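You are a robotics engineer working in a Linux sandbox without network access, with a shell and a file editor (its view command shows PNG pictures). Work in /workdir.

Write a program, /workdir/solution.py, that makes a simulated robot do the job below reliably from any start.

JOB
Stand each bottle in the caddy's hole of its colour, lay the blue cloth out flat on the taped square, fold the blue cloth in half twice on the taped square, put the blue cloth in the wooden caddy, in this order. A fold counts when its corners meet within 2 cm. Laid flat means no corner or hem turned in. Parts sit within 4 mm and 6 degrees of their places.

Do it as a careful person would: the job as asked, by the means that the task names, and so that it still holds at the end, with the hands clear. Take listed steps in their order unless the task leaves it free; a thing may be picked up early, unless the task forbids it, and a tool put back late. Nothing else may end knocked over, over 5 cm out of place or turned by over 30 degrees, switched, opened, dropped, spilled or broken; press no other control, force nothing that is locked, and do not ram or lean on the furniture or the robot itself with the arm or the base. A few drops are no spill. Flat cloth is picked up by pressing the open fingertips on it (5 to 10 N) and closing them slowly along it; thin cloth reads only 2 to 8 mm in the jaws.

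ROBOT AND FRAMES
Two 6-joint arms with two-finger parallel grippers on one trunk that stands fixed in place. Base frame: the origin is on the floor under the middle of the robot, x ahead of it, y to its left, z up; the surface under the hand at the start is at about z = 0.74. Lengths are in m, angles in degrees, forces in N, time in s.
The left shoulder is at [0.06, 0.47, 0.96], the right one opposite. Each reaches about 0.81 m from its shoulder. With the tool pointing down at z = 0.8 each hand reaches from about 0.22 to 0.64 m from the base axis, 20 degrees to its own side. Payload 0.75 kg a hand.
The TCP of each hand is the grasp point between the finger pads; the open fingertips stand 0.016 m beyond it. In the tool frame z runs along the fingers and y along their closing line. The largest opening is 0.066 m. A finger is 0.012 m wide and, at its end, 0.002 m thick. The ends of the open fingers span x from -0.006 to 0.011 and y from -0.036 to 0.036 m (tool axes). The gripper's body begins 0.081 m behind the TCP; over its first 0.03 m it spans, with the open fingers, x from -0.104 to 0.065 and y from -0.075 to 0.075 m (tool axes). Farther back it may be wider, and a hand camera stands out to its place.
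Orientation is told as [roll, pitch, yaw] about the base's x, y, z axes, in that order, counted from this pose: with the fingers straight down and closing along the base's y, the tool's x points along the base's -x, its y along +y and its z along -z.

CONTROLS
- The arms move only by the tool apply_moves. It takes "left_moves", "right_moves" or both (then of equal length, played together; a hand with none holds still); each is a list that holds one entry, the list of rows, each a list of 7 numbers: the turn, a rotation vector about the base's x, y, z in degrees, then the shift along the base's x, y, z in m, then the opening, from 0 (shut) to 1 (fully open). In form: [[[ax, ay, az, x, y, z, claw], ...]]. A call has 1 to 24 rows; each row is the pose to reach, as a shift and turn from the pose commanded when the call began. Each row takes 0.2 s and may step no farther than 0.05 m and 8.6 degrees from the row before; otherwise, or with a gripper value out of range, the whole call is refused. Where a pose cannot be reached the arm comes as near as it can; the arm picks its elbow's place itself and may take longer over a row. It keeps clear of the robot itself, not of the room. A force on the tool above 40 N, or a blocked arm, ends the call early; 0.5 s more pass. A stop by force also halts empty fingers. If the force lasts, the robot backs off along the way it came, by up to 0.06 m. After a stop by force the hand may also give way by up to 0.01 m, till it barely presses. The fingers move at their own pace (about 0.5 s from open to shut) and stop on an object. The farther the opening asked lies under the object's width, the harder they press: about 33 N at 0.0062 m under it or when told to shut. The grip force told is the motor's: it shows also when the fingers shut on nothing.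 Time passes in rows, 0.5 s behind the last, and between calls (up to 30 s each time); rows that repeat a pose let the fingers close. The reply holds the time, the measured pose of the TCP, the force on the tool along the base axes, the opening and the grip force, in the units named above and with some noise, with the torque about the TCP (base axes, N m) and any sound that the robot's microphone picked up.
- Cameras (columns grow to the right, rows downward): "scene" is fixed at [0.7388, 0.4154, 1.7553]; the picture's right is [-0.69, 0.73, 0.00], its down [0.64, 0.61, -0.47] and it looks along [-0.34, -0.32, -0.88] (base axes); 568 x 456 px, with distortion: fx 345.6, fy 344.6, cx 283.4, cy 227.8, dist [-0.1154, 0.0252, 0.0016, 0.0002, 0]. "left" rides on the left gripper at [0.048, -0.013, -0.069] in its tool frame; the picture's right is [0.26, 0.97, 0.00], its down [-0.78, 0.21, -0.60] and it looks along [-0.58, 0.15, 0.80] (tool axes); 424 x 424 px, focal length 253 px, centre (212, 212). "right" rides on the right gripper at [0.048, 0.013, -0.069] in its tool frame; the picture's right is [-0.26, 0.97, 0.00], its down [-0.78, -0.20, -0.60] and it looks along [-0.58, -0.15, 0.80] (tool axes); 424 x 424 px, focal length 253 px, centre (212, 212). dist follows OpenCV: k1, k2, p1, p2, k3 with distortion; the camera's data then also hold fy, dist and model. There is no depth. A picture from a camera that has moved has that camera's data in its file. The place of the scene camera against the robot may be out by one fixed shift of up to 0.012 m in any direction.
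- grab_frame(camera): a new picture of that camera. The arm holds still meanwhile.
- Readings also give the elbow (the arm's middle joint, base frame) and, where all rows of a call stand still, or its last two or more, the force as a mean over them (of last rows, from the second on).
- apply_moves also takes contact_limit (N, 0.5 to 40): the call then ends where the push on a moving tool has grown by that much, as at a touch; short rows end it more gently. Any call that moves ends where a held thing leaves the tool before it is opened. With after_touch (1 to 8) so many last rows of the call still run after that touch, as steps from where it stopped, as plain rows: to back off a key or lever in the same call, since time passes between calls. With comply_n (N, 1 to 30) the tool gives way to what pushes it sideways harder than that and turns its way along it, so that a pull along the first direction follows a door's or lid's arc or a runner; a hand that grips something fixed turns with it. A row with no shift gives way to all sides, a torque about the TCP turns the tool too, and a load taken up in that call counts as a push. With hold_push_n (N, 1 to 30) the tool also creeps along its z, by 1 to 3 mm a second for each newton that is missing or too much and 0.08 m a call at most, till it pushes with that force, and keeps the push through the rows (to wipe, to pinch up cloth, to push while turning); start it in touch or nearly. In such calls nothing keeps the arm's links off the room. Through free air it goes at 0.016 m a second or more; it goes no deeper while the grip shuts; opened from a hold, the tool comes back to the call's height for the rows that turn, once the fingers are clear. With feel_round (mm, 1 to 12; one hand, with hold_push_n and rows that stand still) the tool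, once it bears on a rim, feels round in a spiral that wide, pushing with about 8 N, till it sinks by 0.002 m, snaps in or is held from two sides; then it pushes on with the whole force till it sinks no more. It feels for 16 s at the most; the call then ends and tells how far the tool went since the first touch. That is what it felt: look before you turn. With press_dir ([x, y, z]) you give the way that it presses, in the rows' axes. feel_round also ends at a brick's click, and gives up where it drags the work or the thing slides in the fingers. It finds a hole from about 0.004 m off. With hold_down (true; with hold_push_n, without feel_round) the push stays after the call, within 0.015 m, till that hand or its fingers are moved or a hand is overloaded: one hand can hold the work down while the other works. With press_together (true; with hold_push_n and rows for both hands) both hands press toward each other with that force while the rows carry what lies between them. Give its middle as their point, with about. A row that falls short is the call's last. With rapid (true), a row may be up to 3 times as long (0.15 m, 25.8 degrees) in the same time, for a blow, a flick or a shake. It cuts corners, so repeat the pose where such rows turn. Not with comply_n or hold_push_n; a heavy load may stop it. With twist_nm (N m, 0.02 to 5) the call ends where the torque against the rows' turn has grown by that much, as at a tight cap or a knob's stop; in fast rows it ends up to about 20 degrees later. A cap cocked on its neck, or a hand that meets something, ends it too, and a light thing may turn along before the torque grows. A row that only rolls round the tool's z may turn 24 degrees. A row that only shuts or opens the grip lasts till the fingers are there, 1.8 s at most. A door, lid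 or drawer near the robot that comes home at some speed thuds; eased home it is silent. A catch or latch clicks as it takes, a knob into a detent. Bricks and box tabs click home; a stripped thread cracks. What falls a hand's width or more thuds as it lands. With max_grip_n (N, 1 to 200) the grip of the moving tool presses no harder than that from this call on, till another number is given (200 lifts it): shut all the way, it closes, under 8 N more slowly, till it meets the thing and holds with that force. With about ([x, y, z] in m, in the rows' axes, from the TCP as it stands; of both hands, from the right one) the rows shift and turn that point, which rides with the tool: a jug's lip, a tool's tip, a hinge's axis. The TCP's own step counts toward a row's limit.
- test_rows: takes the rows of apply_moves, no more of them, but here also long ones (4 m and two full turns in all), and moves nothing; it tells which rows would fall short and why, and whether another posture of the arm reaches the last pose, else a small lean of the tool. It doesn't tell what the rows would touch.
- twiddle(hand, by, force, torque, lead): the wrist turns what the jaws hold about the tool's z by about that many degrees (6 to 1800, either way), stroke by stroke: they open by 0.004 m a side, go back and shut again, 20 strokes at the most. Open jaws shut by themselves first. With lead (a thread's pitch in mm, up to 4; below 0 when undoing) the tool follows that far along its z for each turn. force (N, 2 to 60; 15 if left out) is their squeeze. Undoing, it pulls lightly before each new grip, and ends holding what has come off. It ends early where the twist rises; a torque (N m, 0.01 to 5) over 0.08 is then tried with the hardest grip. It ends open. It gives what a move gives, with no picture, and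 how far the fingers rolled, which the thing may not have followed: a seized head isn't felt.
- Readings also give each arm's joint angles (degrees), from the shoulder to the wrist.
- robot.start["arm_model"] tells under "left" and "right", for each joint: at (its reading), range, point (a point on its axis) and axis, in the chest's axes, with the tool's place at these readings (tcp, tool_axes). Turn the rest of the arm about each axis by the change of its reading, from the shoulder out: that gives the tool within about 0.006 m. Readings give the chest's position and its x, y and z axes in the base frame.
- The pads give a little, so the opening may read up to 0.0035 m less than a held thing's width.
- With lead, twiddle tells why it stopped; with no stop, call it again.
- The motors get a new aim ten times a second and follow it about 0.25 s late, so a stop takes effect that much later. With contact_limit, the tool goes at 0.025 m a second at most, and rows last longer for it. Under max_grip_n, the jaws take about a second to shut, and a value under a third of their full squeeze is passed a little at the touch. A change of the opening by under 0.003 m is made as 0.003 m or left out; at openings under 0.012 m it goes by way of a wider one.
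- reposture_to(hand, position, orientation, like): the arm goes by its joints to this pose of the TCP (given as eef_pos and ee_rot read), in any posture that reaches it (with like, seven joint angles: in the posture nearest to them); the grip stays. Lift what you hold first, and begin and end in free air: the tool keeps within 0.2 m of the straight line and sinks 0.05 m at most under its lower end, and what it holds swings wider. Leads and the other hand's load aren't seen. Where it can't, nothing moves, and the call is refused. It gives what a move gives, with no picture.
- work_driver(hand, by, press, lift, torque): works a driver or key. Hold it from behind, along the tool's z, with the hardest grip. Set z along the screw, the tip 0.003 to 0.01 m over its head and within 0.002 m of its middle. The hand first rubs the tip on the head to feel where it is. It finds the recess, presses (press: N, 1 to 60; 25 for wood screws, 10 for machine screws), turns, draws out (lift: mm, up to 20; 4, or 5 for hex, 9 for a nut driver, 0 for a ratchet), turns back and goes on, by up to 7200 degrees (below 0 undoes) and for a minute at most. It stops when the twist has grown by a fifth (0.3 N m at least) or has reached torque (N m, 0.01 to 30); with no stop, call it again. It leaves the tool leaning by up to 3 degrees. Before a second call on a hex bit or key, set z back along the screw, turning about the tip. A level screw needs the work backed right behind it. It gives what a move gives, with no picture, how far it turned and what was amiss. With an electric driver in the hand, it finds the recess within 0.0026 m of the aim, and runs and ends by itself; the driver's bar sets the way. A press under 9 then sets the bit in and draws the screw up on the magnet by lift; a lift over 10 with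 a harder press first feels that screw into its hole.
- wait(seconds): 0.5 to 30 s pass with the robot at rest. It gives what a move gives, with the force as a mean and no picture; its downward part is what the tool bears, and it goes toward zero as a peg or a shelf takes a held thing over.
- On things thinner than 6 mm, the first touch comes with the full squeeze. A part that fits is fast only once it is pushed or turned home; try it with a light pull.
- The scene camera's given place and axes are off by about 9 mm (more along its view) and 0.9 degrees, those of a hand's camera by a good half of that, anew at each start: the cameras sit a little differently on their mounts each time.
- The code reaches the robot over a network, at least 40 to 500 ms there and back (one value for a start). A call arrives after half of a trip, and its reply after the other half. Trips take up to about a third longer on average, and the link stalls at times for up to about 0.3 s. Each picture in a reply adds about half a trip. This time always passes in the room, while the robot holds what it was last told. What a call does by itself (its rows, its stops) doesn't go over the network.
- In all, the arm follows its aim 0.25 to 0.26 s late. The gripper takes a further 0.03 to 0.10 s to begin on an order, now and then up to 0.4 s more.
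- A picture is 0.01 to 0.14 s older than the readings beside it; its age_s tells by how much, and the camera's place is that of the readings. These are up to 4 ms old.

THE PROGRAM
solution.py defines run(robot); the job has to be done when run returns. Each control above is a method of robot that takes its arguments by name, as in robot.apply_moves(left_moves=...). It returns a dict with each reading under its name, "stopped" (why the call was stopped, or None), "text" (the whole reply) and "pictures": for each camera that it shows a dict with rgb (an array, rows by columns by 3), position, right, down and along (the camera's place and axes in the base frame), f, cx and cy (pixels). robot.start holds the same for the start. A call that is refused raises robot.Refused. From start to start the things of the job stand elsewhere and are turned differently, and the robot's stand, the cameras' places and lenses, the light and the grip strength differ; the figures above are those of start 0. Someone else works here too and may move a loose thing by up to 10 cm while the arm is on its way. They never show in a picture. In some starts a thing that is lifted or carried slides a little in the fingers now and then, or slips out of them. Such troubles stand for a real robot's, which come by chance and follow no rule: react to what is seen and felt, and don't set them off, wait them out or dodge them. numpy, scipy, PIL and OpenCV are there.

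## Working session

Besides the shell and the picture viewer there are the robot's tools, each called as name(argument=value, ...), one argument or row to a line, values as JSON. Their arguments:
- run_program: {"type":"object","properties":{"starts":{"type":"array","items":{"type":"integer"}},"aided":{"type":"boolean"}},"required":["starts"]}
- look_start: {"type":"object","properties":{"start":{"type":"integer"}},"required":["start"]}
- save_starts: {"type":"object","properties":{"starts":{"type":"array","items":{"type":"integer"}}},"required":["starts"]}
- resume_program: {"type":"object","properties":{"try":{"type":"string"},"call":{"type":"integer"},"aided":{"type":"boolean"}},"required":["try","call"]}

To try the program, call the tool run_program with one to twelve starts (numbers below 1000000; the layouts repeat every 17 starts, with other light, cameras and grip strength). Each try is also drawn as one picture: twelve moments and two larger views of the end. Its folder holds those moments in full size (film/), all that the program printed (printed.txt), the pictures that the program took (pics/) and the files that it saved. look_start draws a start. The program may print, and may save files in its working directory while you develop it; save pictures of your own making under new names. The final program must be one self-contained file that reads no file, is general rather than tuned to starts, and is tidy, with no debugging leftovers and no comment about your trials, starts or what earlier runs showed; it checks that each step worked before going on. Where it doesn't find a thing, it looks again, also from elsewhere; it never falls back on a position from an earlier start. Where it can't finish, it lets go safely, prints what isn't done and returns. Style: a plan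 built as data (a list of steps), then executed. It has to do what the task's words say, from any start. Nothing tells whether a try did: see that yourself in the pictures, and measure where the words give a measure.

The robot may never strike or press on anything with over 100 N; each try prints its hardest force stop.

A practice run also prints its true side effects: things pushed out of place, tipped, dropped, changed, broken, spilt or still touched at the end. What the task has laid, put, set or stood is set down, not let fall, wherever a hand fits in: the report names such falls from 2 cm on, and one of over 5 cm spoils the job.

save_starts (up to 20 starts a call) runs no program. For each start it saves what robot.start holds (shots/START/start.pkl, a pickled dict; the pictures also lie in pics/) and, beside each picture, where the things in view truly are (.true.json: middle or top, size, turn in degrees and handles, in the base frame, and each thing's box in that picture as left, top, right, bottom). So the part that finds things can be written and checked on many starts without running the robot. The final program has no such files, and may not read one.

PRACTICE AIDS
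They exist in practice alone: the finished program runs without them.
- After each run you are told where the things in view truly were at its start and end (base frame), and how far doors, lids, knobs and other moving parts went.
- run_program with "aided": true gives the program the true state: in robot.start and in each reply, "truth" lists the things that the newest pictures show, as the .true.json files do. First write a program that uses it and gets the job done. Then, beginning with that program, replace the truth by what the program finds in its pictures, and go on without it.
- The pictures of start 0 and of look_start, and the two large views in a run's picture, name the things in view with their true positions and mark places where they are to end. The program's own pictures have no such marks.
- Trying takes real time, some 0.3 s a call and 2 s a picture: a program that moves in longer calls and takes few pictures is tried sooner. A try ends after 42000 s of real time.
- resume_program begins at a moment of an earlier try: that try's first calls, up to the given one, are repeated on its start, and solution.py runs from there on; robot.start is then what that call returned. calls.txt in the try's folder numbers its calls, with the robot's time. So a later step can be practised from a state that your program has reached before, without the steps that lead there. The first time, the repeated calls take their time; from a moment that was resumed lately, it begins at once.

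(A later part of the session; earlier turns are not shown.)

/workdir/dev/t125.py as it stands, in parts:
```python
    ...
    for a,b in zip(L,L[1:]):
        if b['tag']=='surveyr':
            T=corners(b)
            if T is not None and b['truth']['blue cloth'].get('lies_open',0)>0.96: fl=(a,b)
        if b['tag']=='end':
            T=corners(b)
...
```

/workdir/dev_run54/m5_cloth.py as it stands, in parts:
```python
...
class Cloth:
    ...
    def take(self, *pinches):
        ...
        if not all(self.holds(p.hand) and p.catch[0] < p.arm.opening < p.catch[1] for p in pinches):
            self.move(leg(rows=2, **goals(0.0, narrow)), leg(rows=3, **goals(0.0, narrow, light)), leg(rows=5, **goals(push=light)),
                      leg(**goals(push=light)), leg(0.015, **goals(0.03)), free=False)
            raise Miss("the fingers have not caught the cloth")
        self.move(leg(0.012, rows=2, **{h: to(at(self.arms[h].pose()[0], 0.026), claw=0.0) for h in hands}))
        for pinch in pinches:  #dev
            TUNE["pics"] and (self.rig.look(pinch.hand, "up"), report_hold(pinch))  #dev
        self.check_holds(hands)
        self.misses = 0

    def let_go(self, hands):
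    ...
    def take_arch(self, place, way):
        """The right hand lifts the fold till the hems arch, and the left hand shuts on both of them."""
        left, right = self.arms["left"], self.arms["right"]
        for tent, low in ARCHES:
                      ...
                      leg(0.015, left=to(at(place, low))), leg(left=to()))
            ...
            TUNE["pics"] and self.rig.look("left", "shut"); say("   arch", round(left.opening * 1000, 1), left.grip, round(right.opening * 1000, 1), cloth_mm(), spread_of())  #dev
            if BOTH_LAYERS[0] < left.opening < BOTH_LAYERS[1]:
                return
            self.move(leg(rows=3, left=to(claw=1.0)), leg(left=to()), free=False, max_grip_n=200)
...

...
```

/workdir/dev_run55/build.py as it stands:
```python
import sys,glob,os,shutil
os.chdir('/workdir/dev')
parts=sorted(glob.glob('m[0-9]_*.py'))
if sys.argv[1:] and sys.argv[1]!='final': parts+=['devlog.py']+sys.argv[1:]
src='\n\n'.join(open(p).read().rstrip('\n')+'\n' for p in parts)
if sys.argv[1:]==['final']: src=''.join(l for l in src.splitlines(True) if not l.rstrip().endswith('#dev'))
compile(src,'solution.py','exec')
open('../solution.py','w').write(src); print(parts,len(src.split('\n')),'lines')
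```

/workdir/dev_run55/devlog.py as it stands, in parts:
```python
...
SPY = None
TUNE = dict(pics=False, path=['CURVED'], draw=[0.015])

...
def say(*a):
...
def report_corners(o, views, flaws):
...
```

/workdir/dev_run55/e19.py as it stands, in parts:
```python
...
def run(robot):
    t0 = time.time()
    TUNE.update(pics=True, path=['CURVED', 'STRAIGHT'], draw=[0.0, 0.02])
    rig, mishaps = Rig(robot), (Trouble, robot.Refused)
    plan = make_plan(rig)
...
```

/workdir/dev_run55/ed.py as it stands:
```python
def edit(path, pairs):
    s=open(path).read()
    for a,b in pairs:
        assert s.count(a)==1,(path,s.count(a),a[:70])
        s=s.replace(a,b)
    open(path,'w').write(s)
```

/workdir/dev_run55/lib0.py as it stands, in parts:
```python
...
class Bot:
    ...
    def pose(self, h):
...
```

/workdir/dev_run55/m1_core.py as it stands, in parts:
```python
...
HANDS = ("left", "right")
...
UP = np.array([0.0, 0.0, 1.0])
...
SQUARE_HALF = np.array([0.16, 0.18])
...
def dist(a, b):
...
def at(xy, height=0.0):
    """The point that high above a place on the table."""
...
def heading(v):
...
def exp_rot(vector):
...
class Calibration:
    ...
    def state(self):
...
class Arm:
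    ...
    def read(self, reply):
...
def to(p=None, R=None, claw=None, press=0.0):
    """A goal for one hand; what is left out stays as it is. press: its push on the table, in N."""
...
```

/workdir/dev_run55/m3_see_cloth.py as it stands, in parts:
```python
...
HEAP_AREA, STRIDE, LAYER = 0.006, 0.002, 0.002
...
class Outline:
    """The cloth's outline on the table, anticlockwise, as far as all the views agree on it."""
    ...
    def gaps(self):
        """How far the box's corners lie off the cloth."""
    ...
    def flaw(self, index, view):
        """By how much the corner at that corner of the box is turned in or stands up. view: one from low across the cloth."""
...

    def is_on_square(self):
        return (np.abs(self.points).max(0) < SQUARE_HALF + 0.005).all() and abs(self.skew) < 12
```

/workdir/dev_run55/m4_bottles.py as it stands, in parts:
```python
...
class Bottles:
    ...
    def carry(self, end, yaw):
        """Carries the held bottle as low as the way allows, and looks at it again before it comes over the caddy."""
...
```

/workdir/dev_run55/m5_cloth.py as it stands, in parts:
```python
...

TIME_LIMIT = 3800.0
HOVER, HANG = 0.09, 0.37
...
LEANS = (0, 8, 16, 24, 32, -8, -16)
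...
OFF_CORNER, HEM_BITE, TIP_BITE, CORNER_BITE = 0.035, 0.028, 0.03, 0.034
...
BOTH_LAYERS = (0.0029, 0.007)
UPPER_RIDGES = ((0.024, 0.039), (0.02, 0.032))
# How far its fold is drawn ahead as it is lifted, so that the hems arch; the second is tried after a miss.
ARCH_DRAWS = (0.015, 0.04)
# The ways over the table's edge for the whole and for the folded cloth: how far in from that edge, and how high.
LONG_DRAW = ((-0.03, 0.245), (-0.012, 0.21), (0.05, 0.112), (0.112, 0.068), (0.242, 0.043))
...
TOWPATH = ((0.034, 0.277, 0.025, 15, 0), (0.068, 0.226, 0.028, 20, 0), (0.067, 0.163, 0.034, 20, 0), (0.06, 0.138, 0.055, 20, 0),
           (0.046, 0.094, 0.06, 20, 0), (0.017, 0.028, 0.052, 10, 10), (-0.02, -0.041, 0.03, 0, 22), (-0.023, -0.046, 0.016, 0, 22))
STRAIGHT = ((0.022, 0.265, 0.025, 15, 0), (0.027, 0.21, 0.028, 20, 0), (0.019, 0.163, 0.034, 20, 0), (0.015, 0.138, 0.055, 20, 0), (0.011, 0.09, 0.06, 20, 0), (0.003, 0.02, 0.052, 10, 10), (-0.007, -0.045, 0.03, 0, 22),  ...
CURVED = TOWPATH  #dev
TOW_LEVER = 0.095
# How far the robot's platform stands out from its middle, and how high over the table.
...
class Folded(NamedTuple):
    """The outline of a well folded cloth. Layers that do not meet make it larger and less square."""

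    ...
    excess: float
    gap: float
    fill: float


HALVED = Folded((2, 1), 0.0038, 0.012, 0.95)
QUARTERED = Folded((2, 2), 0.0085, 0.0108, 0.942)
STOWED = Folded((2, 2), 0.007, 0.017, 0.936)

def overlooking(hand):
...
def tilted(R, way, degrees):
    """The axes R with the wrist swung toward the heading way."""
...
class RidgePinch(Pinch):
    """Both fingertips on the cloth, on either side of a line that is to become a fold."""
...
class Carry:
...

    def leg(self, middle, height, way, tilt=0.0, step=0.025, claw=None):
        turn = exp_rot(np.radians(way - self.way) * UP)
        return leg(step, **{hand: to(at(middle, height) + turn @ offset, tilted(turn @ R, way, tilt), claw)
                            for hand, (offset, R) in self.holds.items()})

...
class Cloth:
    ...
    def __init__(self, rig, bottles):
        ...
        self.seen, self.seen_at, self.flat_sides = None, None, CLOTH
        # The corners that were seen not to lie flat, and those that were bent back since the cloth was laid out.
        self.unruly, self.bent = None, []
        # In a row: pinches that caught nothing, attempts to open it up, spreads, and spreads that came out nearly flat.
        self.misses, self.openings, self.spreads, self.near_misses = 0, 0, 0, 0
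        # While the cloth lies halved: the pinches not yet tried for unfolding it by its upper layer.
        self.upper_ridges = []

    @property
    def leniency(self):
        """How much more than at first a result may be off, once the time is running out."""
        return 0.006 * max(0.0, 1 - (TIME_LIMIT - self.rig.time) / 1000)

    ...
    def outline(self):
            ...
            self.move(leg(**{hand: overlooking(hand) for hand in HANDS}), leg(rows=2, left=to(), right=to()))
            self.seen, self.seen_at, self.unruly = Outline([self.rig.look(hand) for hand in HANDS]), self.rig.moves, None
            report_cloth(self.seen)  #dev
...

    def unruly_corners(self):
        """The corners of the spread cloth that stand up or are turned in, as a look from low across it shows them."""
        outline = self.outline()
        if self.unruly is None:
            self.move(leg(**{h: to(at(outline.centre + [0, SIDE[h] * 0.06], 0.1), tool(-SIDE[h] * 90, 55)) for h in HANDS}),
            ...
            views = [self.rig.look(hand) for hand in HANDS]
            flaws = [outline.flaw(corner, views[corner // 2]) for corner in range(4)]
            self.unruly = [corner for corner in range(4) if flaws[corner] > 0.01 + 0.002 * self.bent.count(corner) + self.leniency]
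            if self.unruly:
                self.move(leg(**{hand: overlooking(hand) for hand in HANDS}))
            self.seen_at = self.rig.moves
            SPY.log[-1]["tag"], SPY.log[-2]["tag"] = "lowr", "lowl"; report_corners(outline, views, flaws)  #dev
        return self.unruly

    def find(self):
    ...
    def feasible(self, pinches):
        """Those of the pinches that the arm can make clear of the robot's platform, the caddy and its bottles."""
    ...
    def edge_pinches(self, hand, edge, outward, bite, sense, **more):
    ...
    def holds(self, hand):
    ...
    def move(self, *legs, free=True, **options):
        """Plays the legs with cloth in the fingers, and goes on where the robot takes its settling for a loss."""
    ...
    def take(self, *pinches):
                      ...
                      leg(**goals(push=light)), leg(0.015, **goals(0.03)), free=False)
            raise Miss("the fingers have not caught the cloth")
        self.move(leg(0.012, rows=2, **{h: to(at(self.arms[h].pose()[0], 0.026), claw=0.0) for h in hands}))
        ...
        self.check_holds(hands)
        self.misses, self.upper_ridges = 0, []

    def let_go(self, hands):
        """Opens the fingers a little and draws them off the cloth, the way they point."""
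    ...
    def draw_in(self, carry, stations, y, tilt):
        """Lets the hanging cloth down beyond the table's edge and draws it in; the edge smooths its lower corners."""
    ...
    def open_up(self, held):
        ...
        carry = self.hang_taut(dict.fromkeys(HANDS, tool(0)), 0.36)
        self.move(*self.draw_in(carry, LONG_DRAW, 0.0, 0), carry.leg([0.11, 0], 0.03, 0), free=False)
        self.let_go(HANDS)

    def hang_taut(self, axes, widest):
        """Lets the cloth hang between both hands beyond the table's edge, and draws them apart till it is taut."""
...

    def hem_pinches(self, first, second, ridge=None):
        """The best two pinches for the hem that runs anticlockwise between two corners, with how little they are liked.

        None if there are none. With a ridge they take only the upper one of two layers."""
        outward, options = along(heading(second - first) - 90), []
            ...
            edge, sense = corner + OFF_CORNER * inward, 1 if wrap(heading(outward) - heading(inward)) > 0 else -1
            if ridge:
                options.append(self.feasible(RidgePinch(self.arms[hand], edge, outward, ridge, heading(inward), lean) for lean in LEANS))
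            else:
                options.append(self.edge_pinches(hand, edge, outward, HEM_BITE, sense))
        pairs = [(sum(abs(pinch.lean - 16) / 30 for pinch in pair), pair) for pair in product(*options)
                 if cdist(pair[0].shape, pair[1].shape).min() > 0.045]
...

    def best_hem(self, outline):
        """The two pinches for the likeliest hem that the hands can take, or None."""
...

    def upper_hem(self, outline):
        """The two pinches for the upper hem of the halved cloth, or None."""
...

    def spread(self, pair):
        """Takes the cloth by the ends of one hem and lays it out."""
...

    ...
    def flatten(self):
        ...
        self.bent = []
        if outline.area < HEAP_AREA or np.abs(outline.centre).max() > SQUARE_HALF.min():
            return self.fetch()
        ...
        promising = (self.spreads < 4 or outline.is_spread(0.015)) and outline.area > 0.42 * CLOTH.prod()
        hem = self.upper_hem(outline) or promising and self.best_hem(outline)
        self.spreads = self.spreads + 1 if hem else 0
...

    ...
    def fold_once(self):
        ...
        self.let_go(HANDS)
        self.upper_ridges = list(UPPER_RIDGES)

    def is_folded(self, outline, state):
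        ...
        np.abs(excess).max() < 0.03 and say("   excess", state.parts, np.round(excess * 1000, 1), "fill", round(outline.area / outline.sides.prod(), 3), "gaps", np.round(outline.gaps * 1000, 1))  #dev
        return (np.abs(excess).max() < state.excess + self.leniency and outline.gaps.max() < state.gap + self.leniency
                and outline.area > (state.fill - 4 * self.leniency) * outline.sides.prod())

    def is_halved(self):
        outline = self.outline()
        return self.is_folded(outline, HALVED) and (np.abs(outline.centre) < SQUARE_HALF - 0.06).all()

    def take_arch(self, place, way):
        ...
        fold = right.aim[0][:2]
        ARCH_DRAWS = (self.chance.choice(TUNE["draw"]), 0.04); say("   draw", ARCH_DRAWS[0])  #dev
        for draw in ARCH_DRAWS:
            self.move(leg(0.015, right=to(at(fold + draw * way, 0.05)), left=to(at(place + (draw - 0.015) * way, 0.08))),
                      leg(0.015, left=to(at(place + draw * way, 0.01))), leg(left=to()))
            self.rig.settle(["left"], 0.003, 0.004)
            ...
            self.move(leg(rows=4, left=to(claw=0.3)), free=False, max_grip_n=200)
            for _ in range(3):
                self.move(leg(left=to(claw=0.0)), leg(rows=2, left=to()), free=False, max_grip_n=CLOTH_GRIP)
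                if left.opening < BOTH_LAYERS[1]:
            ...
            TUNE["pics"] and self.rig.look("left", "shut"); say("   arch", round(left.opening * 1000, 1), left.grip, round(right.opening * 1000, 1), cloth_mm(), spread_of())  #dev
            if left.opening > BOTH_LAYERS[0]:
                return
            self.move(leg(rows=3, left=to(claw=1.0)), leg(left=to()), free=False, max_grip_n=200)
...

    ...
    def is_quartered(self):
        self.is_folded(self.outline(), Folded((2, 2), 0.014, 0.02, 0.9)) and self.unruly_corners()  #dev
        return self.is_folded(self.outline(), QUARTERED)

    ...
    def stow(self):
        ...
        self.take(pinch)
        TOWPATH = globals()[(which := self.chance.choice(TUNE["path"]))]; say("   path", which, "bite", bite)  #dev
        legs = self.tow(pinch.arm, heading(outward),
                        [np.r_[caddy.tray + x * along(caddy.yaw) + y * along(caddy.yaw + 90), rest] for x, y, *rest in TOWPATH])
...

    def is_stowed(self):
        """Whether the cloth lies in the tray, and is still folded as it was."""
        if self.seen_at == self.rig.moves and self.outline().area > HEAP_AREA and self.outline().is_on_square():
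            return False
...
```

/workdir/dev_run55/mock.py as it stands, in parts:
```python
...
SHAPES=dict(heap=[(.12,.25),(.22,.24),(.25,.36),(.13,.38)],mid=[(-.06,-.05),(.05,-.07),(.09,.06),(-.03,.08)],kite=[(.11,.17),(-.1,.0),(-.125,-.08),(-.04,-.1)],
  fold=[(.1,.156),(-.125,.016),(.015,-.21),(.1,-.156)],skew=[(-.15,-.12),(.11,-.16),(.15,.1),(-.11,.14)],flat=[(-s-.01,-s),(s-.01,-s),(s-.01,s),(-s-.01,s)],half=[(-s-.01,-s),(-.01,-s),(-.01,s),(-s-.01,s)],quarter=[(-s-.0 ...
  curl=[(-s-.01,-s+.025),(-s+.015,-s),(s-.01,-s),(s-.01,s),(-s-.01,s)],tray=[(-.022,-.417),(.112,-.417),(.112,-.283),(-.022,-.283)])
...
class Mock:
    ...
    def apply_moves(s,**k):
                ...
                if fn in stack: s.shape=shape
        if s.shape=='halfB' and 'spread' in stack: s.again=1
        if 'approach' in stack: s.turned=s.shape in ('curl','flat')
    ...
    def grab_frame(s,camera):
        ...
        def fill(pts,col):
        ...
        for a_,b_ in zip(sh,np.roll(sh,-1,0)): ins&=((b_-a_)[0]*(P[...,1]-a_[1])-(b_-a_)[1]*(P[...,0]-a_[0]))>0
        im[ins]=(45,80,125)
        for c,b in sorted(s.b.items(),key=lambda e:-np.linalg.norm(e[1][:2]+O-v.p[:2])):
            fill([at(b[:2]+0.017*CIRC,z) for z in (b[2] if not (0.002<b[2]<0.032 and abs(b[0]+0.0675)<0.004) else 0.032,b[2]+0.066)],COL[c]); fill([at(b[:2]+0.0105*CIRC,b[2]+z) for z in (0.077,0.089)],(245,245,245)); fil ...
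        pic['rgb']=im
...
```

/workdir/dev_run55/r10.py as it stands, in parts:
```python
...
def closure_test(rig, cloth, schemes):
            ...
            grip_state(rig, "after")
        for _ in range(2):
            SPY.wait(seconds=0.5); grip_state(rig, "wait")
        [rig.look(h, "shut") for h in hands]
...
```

```bash
cd /workdir/dev; sed -i "s/if T is not None and b\['truth'\]\['blue cloth'\].get('lies_open',0)>0.96/if T is not None and np.sort(cdist(T,T).ravel())[4]>0.23 and b['truth']['blue cloth'].get('lies_open',0)>0.93/; s/if b\['tag'\]=='surveyr':/if 'surveyr' in (a['tag'],b['tag']) and 'surveyl' in (a['tag'],b['tag']):/; s/if b\['tag'\]=='end':/if {a['tag'],b['tag']}=={'end','end2'}:/" t125.py; python3 t125.py 41,51,55
```

```text
9 55 117 286 [1.8, 2.0] 0.96 [7, 7, 4, 2] [6, 11, 9, 7]
11 41 92 533 [1.4, 2.8] 0.957 [5, 4, 5, 4] [10, 12, 8, 9]
12 55 117 732 [1.3, 0.2] 0.951 [12, 12, 3, 3] [7, 8, 11, 6]
12 55 130 334 [6.0, -0.4] 0.931 [13, 11, 5, 4] [16, 9, 7, 6]
12 55 130 496 [4.0, 0.2] 0.952 [11, 7, 3, 3] [17, 9, 7, 6]
13 51 103 289 [3.4, -2.1] 0.953 [8, 14, 4, 2] [17, 17, 6, 7]
13 51 109 309 [-0.0, 2.1] 0.951 [8, 4, 3, 3] [6, 14, 13, 10]
13 55 115 285 [0.7, 10.2] 0.903 [23, 9, 6, 4] [6, 11, 9, 7]
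13 55 119 306 [0.5, 2.9] 0.951 [7, 11, 3, 3] [6, 14, 12, 10]
14 51 113 502 [0.4, -1.1] 0.956 [11, 11, 4, 2] [17, 6, 7, 15]
15 41 94 635 [2.0, 0.7] 0.968 [5, 5, 5, 2] [6, 13, 9, 8]
15 51 103 569 [1.1, -1.0] 0.95 [7, 11, 4, 2] [19, 19, 6, 7]
15 55 114 326 [3.5, 2.0] 0.953 [11, 5, 5, 2] [18, 6, 6, 9]
15 55 121 555 [1.9, 0.6] 0.956 [7, 4, 3, 13] [21, 6, 7, 12]
16 55 115 607 [4.8, 1.0] 0.938 [9, 12, 4, 3] [11, 12, 16, 6]
16 55 118 484 [1.7, 4.5] 0.929 [12, 17, 9, 2] [9, 6, 6, 6]
16 55 121 362 [0.8, 0.8] 0.96 [8, 7, 4, 2] [9, 7, 6, 18]
17 51 113 261 [-0.5, 4.9] 0.949 [5, 13, 5, 9] [13, 18, 6, 8]
19 51 108 445 [2.2, -1.0] 0.951 [8, 11, 6, 2] [17, 17, 18, 15]
21 55 124 674 [10.1, 1.9] 0.926 [10, 9, 8, 5] [11, 6, 6, 12]
25 51 105 776 [5.4, 2.4] 0.919 [4, 15, 12, 10] [6, 16, 6, 15]
26 51 104 502 [9.6, 2.3] 0.904 [12, 21, 9, 4] [9, 10, 19, 8]
28 41 89 501 [4.9, 2.7] 0.927 [7, 8, 7, 5] [15, 10, 6, 13]
29 41 91 479 [12.3, 5.4] 0.906 [11, 17, 14, 4] [10, 19, 24, 9]
32 51 100 679 [5.2, 2.9] 0.915 [17, 7, 10, 11] [14, 16, 6, 24]
33 41 99 519 [1.1, 13.2] 0.914 [8, 6, 13, 13] [10, 6, 6, 19]
35 41 88 651 [4.2, 6.0] 0.885 [5, 15, 14, 14] [12, 18, 30, 6]
36 41 88 288 [10.8, 7.7] 0.898 [10, 12, 14, 8] [9, 10, 8, 6]
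38 51 105 585 [11.6, 9.5] 0.889 [12, 19, 19, 7] [9, 11, 11, 20]
45 51 107 627 [12.2, 16.4] 0.881 [12, 22, 19, 7] [6, 18, 11, 10]
45 51 107 636 [13.4, 16.7] 0.878 [14, 23, 20, 7] [6, 18, 11, 10]
49 41 93 449 [14.4, 7.3] 0.884 [8, 16, 17, 10] [11, 6, 9, 25]
52 41 95 516 [17.2, 13.0] 0.856 [10, 20, 20, 9] [9, 11, 17, 21]
52 41 95 529 [16.8, 12.4] 0.86 [10, 17, 20, 10] [9, 11, 17, 21]
```

```bash
cd /workdir/dev; cat > _e.py <<'E'
from ed import edit
s=open('m5_cloth.py').read()
a=s.index('    def upper_hem(self'); b=s.index('    def spread(self')
s=s[:a]+s[b:]
open('m5_cloth.py','w').write(s)
edit('m5_cloth.py',[
("UPPER_RIDGES = ((0.024, 0.039), (0.02, 0.032))\n",""),
("# How far its fold is drawn ahead as it is lifted, so that the hems arch; the second is tried after a miss.\nARCH_DRAWS = (0.015, 0.04)",
 "# How far its fold is drawn ahead as it is lifted, so that the hems arch; the later ones are tried after a miss.\nARCH_DRAWS = (0.0, 0.02, 0.04)"),
("STRAIGHT = ((0.022, 0.265, 0.025, 15, 0), (0.027, 0.21, 0.028, 20, 0), (0.019, 0.163, 0.034, 20, 0), (0.015, 0.138, 0.055, 20, 0), (0.011, 0.09, 0.06, 20, 0), (0.003, 0.02, 0.052, 10, 10), (-0.007, -0.045, 0.03, 0, 22), (-0.008, -0.052, 0.016, 0, 22))  #dev\nCURVED = TOWPATH  #dev\n",""),
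('''        TOWPATH = globals()[(which := self.chance.choice(TUNE["path"]))]; say("   path", which, "bite", bite)  #dev\n''',""),
("    gap: float\n","    gaps: tuple\n"),
("""HALVED = Folded((2, 1), 0.0038, 0.012, 0.95)
QUARTERED = Folded((2, 2), 0.0085, 0.0108, 0.942)
STOWED = Folded((2, 2), 0.007, 0.017, 0.936)""",
"""HALVED = Folded((2, 1), 0.004, (0.0135, 0.02, 0.02, 0.0135), 0.94)
QUARTERED = Folded((2, 2), 0.0085, (0.0108,) * 4, 0.942)
STOWED = Folded((2, 2), 0.007, (0.017,) * 4, 0.936)"""),
("outline.gaps.max() < state.gap + self.leniency","(outline.gaps - self.leniency < state.gaps).all()"),
("""    def leg(self, middle, height, way, tilt=0.0, step=0.025, claw=None):
        turn = exp_rot(np.radians(way - self.way) * UP)
        return leg(step, **{hand: to(at(middle, height) + turn @ offset, tilted(turn @ R, way, tilt), claw)
                            for hand, (offset, R) in self.holds.items()})""",
"""    def leg(self, middle, height, way, tilt=0.0, step=0.025, claw=None, span=1.0):
        \"\"\"span: the share of their distance that the hands keep.\"\"\"
        turn = exp_rot(np.radians(way - self.way) * UP)
        return leg(step, **{hand: to(at(middle, height) + span * turn @ offset, tilted(turn @ R, way, tilt), claw)
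                            for hand, (offset, R) in self.holds.items()})"""),
("""        # The corners that were seen not to lie flat, and those that were bent back since the cloth was laid out.
        self.unruly, self.bent = None, []""",
"""        # How far its corners were seen not to lie flat, and those that were bent back since it was laid out.
        self.flaws, self.bent = None, []"""),
("""        # While the cloth lies halved: the pinches not yet tried for unfolding it by its upper layer.
        self.upper_ridges = []
""",""),
("self.seen, self.seen_at, self.unruly = Outline(","self.seen, self.seen_at, self.flaws = Outline("),
("""    def unruly_corners(self):
        \"\"\"The corners of the spread cloth that stand up or are turned in, as a look from low across it shows them.\"\"\"
        outline = self.outline()
        if self.unruly is None:""",
"""    def corner_flaws(self):
        \"\"\"How far each corner stands up or is turned in, as a look from low across the cloth shows it.\"\"\"
        outline = self.outline()
        if self.flaws is None:"""),
("""            flaws = [outline.flaw(corner, views[corner // 2]) for corner in range(4)]
            self.unruly = [corner for corner in range(4) if flaws[corner] > 0.01 + 0.002 * self.bent.count(corner) + self.leniency]
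            if self.unruly:
                self.move(leg(**{hand: overlooking(hand) for hand in HANDS}))
            self.seen_at = self.rig.moves
            SPY.log[-1]["tag"], SPY.log[-2]["tag"] = "lowr", "lowl"; report_corners(outline, views, flaws)  #dev
        return self.unruly
""","""            self.flaws = np.array([outline.flaw(corner, views[corner // 2]) for corner in range(4)])
            SPY.log[-1]["tag"], SPY.log[-2]["tag"] = "lowr", "lowl"; report_corners(outline, views, self.flaws)  #dev
            self.move(leg(**{hand: overlooking(hand) for hand in HANDS}))
            self.seen_at = self.rig.moves
        return self.flaws

    def unruly_corners(self):
        \"\"\"The corners of the spread cloth that do not lie flat.\"\"\"
        return [corner for corner, flaw in enumerate(self.corner_flaws()) if flaw > 0.01 + 0.002 * self.bent.count(corner) + self.leniency]
"""),
("        self.misses, self.upper_ridges = 0, []\n","        self.misses = 0\n"),
("""        self.move(*self.draw_in(carry, LONG_DRAW, 0.0, 0), carry.leg([0.11, 0], 0.03, 0), free=False)
""","""        # Held far apart it hangs short and need not be drawn far. It is slackened, or it would spring aside when let go.
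        end = np.interp(dist(*(arm.pose()[0] for arm in self.arms.values())), (0.26, 0.3), (0.11, 0.055))
        self.move(*self.draw_in(carry, LONG_DRAW, 0.0, 0), carry.leg([end, 0], 0.03, 0, span=0.95), free=False)
"""),
("""    def hem_pinches(self, first, second, ridge=None):
        \"\"\"The best two pinches for the hem that runs anticlockwise between two corners, with how little they are liked.

        None if there are none. With a ridge they take only the upper one of two layers.\"\"\"""",
"""    def hem_pinches(self, first, second):
        \"\"\"The best two pinches for the hem that runs anticlockwise between two corners, with how little they are liked; or None.\"\"\""""),
("""            if ridge:
                options.append(self.feasible(RidgePinch(self.arms[hand], edge, outward, ridge, heading(inward), lean) for lean in LEANS))
            else:
                options.append(self.edge_pinches(hand, edge, outward, HEM_BITE, sense))
""","""            options.append(self.edge_pinches(hand, edge, outward, HEM_BITE, sense))
"""),
("hem = self.upper_hem(outline) or promising and self.best_hem(outline)","hem = promising and self.best_hem(outline)"),
("""        self.let_go(HANDS)
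        self.upper_ridges = list(UPPER_RIDGES)
""","""        self.let_go(HANDS)
"""),
("""        return self.is_folded(outline, HALVED) and (np.abs(outline.centre) < SQUARE_HALF - 0.06).all()
""","""        self.is_folded(outline, Folded((2, 1), 0.008, 0.025, 0.9)) and self.corner_flaws()  #dev
        return (self.is_folded(outline, HALVED) and (np.abs(outline.centre) < SQUARE_HALF - 0.06).all()
                and self.corner_flaws()[[0, 3]].max() < LOOSE_CORNER + self.leniency)
"""),
("STOWED = Folded((2, 2), 0.007, (0.017,) * 4, 0.936)\n","STOWED = Folded((2, 2), 0.007, (0.017,) * 4, 0.936)\n# How far a loose corner of the halved cloth may stand up.\nLOOSE_CORNER = 0.0145\nLOOSE_CORNER = 0.05  #dev\n"),
('''        ARCH_DRAWS = (self.chance.choice(TUNE["draw"]), 0.04); say("   draw", ARCH_DRAWS[0])  #dev
        for draw in ARCH_DRAWS:
''','''        for draw in ARCH_DRAWS:
            say("   draw", draw)  #dev
'''),
("            for _ in range(3):\n                self.move(leg(left=to(claw=0.0))","            for _ in range(2):\n                self.move(leg(left=to(claw=0.0))"),
("            if left.opening > BOTH_LAYERS[0]:\n","            if BOTH_LAYERS[0] < left.opening < BOTH_LAYERS[1]:\n"),
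("        self.upper_ridges = list(UPPER_RIDGES)\n        raise Miss","        raise Miss"),
("Folded((2, 2), 0.014, 0.02, 0.9)) and self.unruly_corners()  #dev","Folded((2, 2), 0.014, 0.02, 0.9)) and TUNE['low'] and self.corner_flaws()  #dev"),
("self.outline().area > HEAP_AREA and self.outline().is_on_square():","self.outline().area > HEAP_AREA and self.outline().is_mostly_on_square():"),
("if outline.area < HEAP_AREA or np.abs(outline.centre).max() > SQUARE_HALF.min():","if not outline.is_mostly_on_square():"),
("if self.seen_at == self.rig.moves and self.outline().area > HEAP_AREA and self.outline().is_mostly_on_square():","if self.seen_at == self.rig.moves and self.outline().is_mostly_on_square():"),
])
edit('m3_see_cloth.py',[("""    def is_on_square(self):
""","""    def is_mostly_on_square(self):
        return self.area > HEAP_AREA and np.abs(self.centre).max() < SQUARE_HALF.min()

    def is_on_square(self):
""")])
edit('devlog.py',[("TUNE = dict(pics=False, path=['CURVED'], draw=[0.015])","TUNE = dict(pics=False, low=False)")])
edit('e19.py',[("TUNE.update(pics=True, path=['CURVED', 'STRAIGHT'], draw=[0.0, 0.02])","TUNE.update(pics=True)")])
E
python3 _e.py; grep -n "upper_r\|unruly\b\|SQUARE_HALF =" m*.py; sed -n '/def take_arch/,/def fold_twice/p' m5_cloth.py
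```

```text
m1_core.py:40:SQUARE_HALF = np.array([0.16, 0.18])
    def take_arch(self, place, way):
        """The right hand lifts the fold till the hems arch, and the left hand shuts on both of them."""
        left, right = self.arms["left"], self.arms["right"]
        fold = right.aim[0][:2]
        for draw in ARCH_DRAWS:
            say("   draw", draw)  #dev
            self.move(leg(0.015, right=to(at(fold + draw * way, 0.05)), left=to(at(place + (draw - 0.015) * way, 0.08))),
                      leg(0.015, left=to(at(place + draw * way, 0.01))), leg(left=to()))
            self.rig.settle(["left"], 0.003, 0.004)
            TUNE["pics"] and self.rig.look("left", "open"); say("   open", cloth_mm(), np.round((left.pose()[0] - left.aim[0]) * 1000, 1), left.force)  #dev
            self.move(leg(rows=4, left=to(claw=0.3)), free=False, max_grip_n=200)
            for _ in range(2):
                self.move(leg(left=to(claw=0.0)), leg(rows=2, left=to()), free=False, max_grip_n=CLOTH_GRIP)
                if left.opening < BOTH_LAYERS[1]:
                    break
                say("   reshut", left.opening)  #dev
            TUNE["pics"] and self.rig.look("left", "shut"); say("   arch", round(left.opening * 1000, 1), left.grip, round(right.opening * 1000, 1), cloth_mm(), spread_of())  #dev
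            if BOTH_LAYERS[0] < left.opening < BOTH_LAYERS[1]:
                return
            self.move(leg(rows=3, left=to(claw=1.0)), leg(left=to()), free=False, max_grip_n=200)
        raise Miss("the fingers have not caught both hems")

    def fold_twice(self):
```

```bash
cd /workdir/dev; cat > _e.py <<'E'
from ed import edit
edit('m5_cloth.py',[("TIME_LIMIT = 3800.0","TIME_LIMIT = 3500.0"),("(TIME_LIMIT - self.rig.time) / 1000)","(TIME_LIMIT - self.rig.time) / 700)")])
edit('mock.py',[("im[ins]=(45,80,125)","im[ins]=(45,80,125)\n        if s.shape=='tray':\n            im[ins]=(200,160,100); fill(at(np.array(SHAPES['tray']),0.007),(45,80,125))"),
("if s.shape=='halfB' and 'spread' in stack: s.again=1","if s.shape=='halfB' and 'spread' in stack: s.again=1; s.shape='flat'")])
E
python3 _e.py; python3 build.py e19.py; time V=1 timeout 500 python3 mock.py > /tmp/mock.out 2>&1; grep -E "DONE|MISHAP|Traceback|Error|AGAIN|excess|CORNERS" /tmp/mock.out | cut -c1-160 | head -50
```

```text
['m1_core.py', 'm2_see_bottles.py', 'm3_see_cloth.py', 'm4_bottles.py', 'm5_cloth.py', 'm6_plan.py', 'devlog.py', 'e19.py'] 2403 lines
[13 t=13.8] DONE find the taped square
[97 t=123.0] DONE stand each bottle in its hole
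[185 t=261.5] CORNERS (18, 18, 16, 0) (1, 1, -2, 0) (2, 2, -2, 0) (2, 2, -2, 0)
[197 t=283.3] CORNERS (18, 18, 17, 0) (1, 1, -2, 0) (1, 1, -2, 0) (2, 2, -1, 0)
[209 t=305.1] CORNERS (16, 16, 15, 0) (1, 1, -2, 0) (1, 0, -3, 0) (1, 1, -2, 0)
[236 t=344.8] CORNERS (1, 1, -2, 0) (1, 0, -3, 0) (1, 1, -2, 0) (2, 2, -1, 0)
[237 t=347.9] DONE lay the cloth flat on the square
[256 t=378.8]    excess (2, 1) [10.  0.] fill 0.979 gaps [3.7 5.6 2.1 2.1]
[256 t=378.8]    excess (2, 1) [10.  0.] fill 0.979 gaps [3.7 5.6 2.1 2.1]
[258 t=382.3] MISHAP lay the cloth flat on the square the cloth's edge is not where it was
[265 t=390.6] CORNERS (2, 2, -1, 0) (1, 1, -2, 0) (1, 0, -2, 0) (2, 2, -1, 0)
[266 t=393.7] DONE lay the cloth flat on the square
[285 t=424.6]    excess (2, 1) [ 0.  -0.2] fill 0.98 gaps [4.2 4.3 3.4 2.7]
[288 t=428.1] CORNERS (3, 3, -2, 0) (4, 4, 94, 0) (3, 3, 95, 0) (1, 1, -2, 0)
[289 t=431.2]    excess (2, 1) [ 0.  -0.2] fill 0.98 gaps [4.2 4.3 3.4 2.7]
[289 t=431.2] DONE fold the cloth in half
[289 t=431.2]    excess (2, 1) [ 0.  -0.2] fill 0.98 gaps [4.2 4.3 3.4 2.7]
[289 t=431.2]    excess (2, 1) [ 0.  -0.2] fill 0.98 gaps [4.2 4.3 3.4 2.7]
[315 t=476.9]    excess (2, 2) [-0.9  3.4] fill 0.984 gaps [2.2 1.7 1.4 2.5]
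[315 t=476.9]    excess (2, 2) [-0.9  3.4] fill 0.984 gaps [2.2 1.7 1.4 2.5]
[315 t=476.9] DONE fold the cloth in half again
[315 t=476.9]    excess (2, 2) [-0.9  3.4] fill 0.984 gaps [2.2 1.7 1.4 2.5]
[315 t=476.9]    excess (2, 2) [-0.9  3.4] fill 0.984 gaps [2.2 1.7 1.4 2.5]
[339 t=519.4]    excess (2, 2) [-0.4 -0.8] fill 1.0 gaps [1.6 1.  1.1 1. ]
[339 t=519.4] DONE put the cloth in the caddy
[339 t=519.4] AGAIN
real	0m48.773s
user	0m46.364s
sys	0m2.518s
```

```bash
cd /workdir; ls; wc -l solution.py
```

```text
dev
dev_run26
dev_run28
dev_run32
dev_run33
dev_run34
dev_run35
dev_run40
dev_run41
dev_run50
dev_run54
dev_run55
dev_run7
dev_run8
pics
runs
shots
solution.py
start0
tmp
2402 solution.py
```

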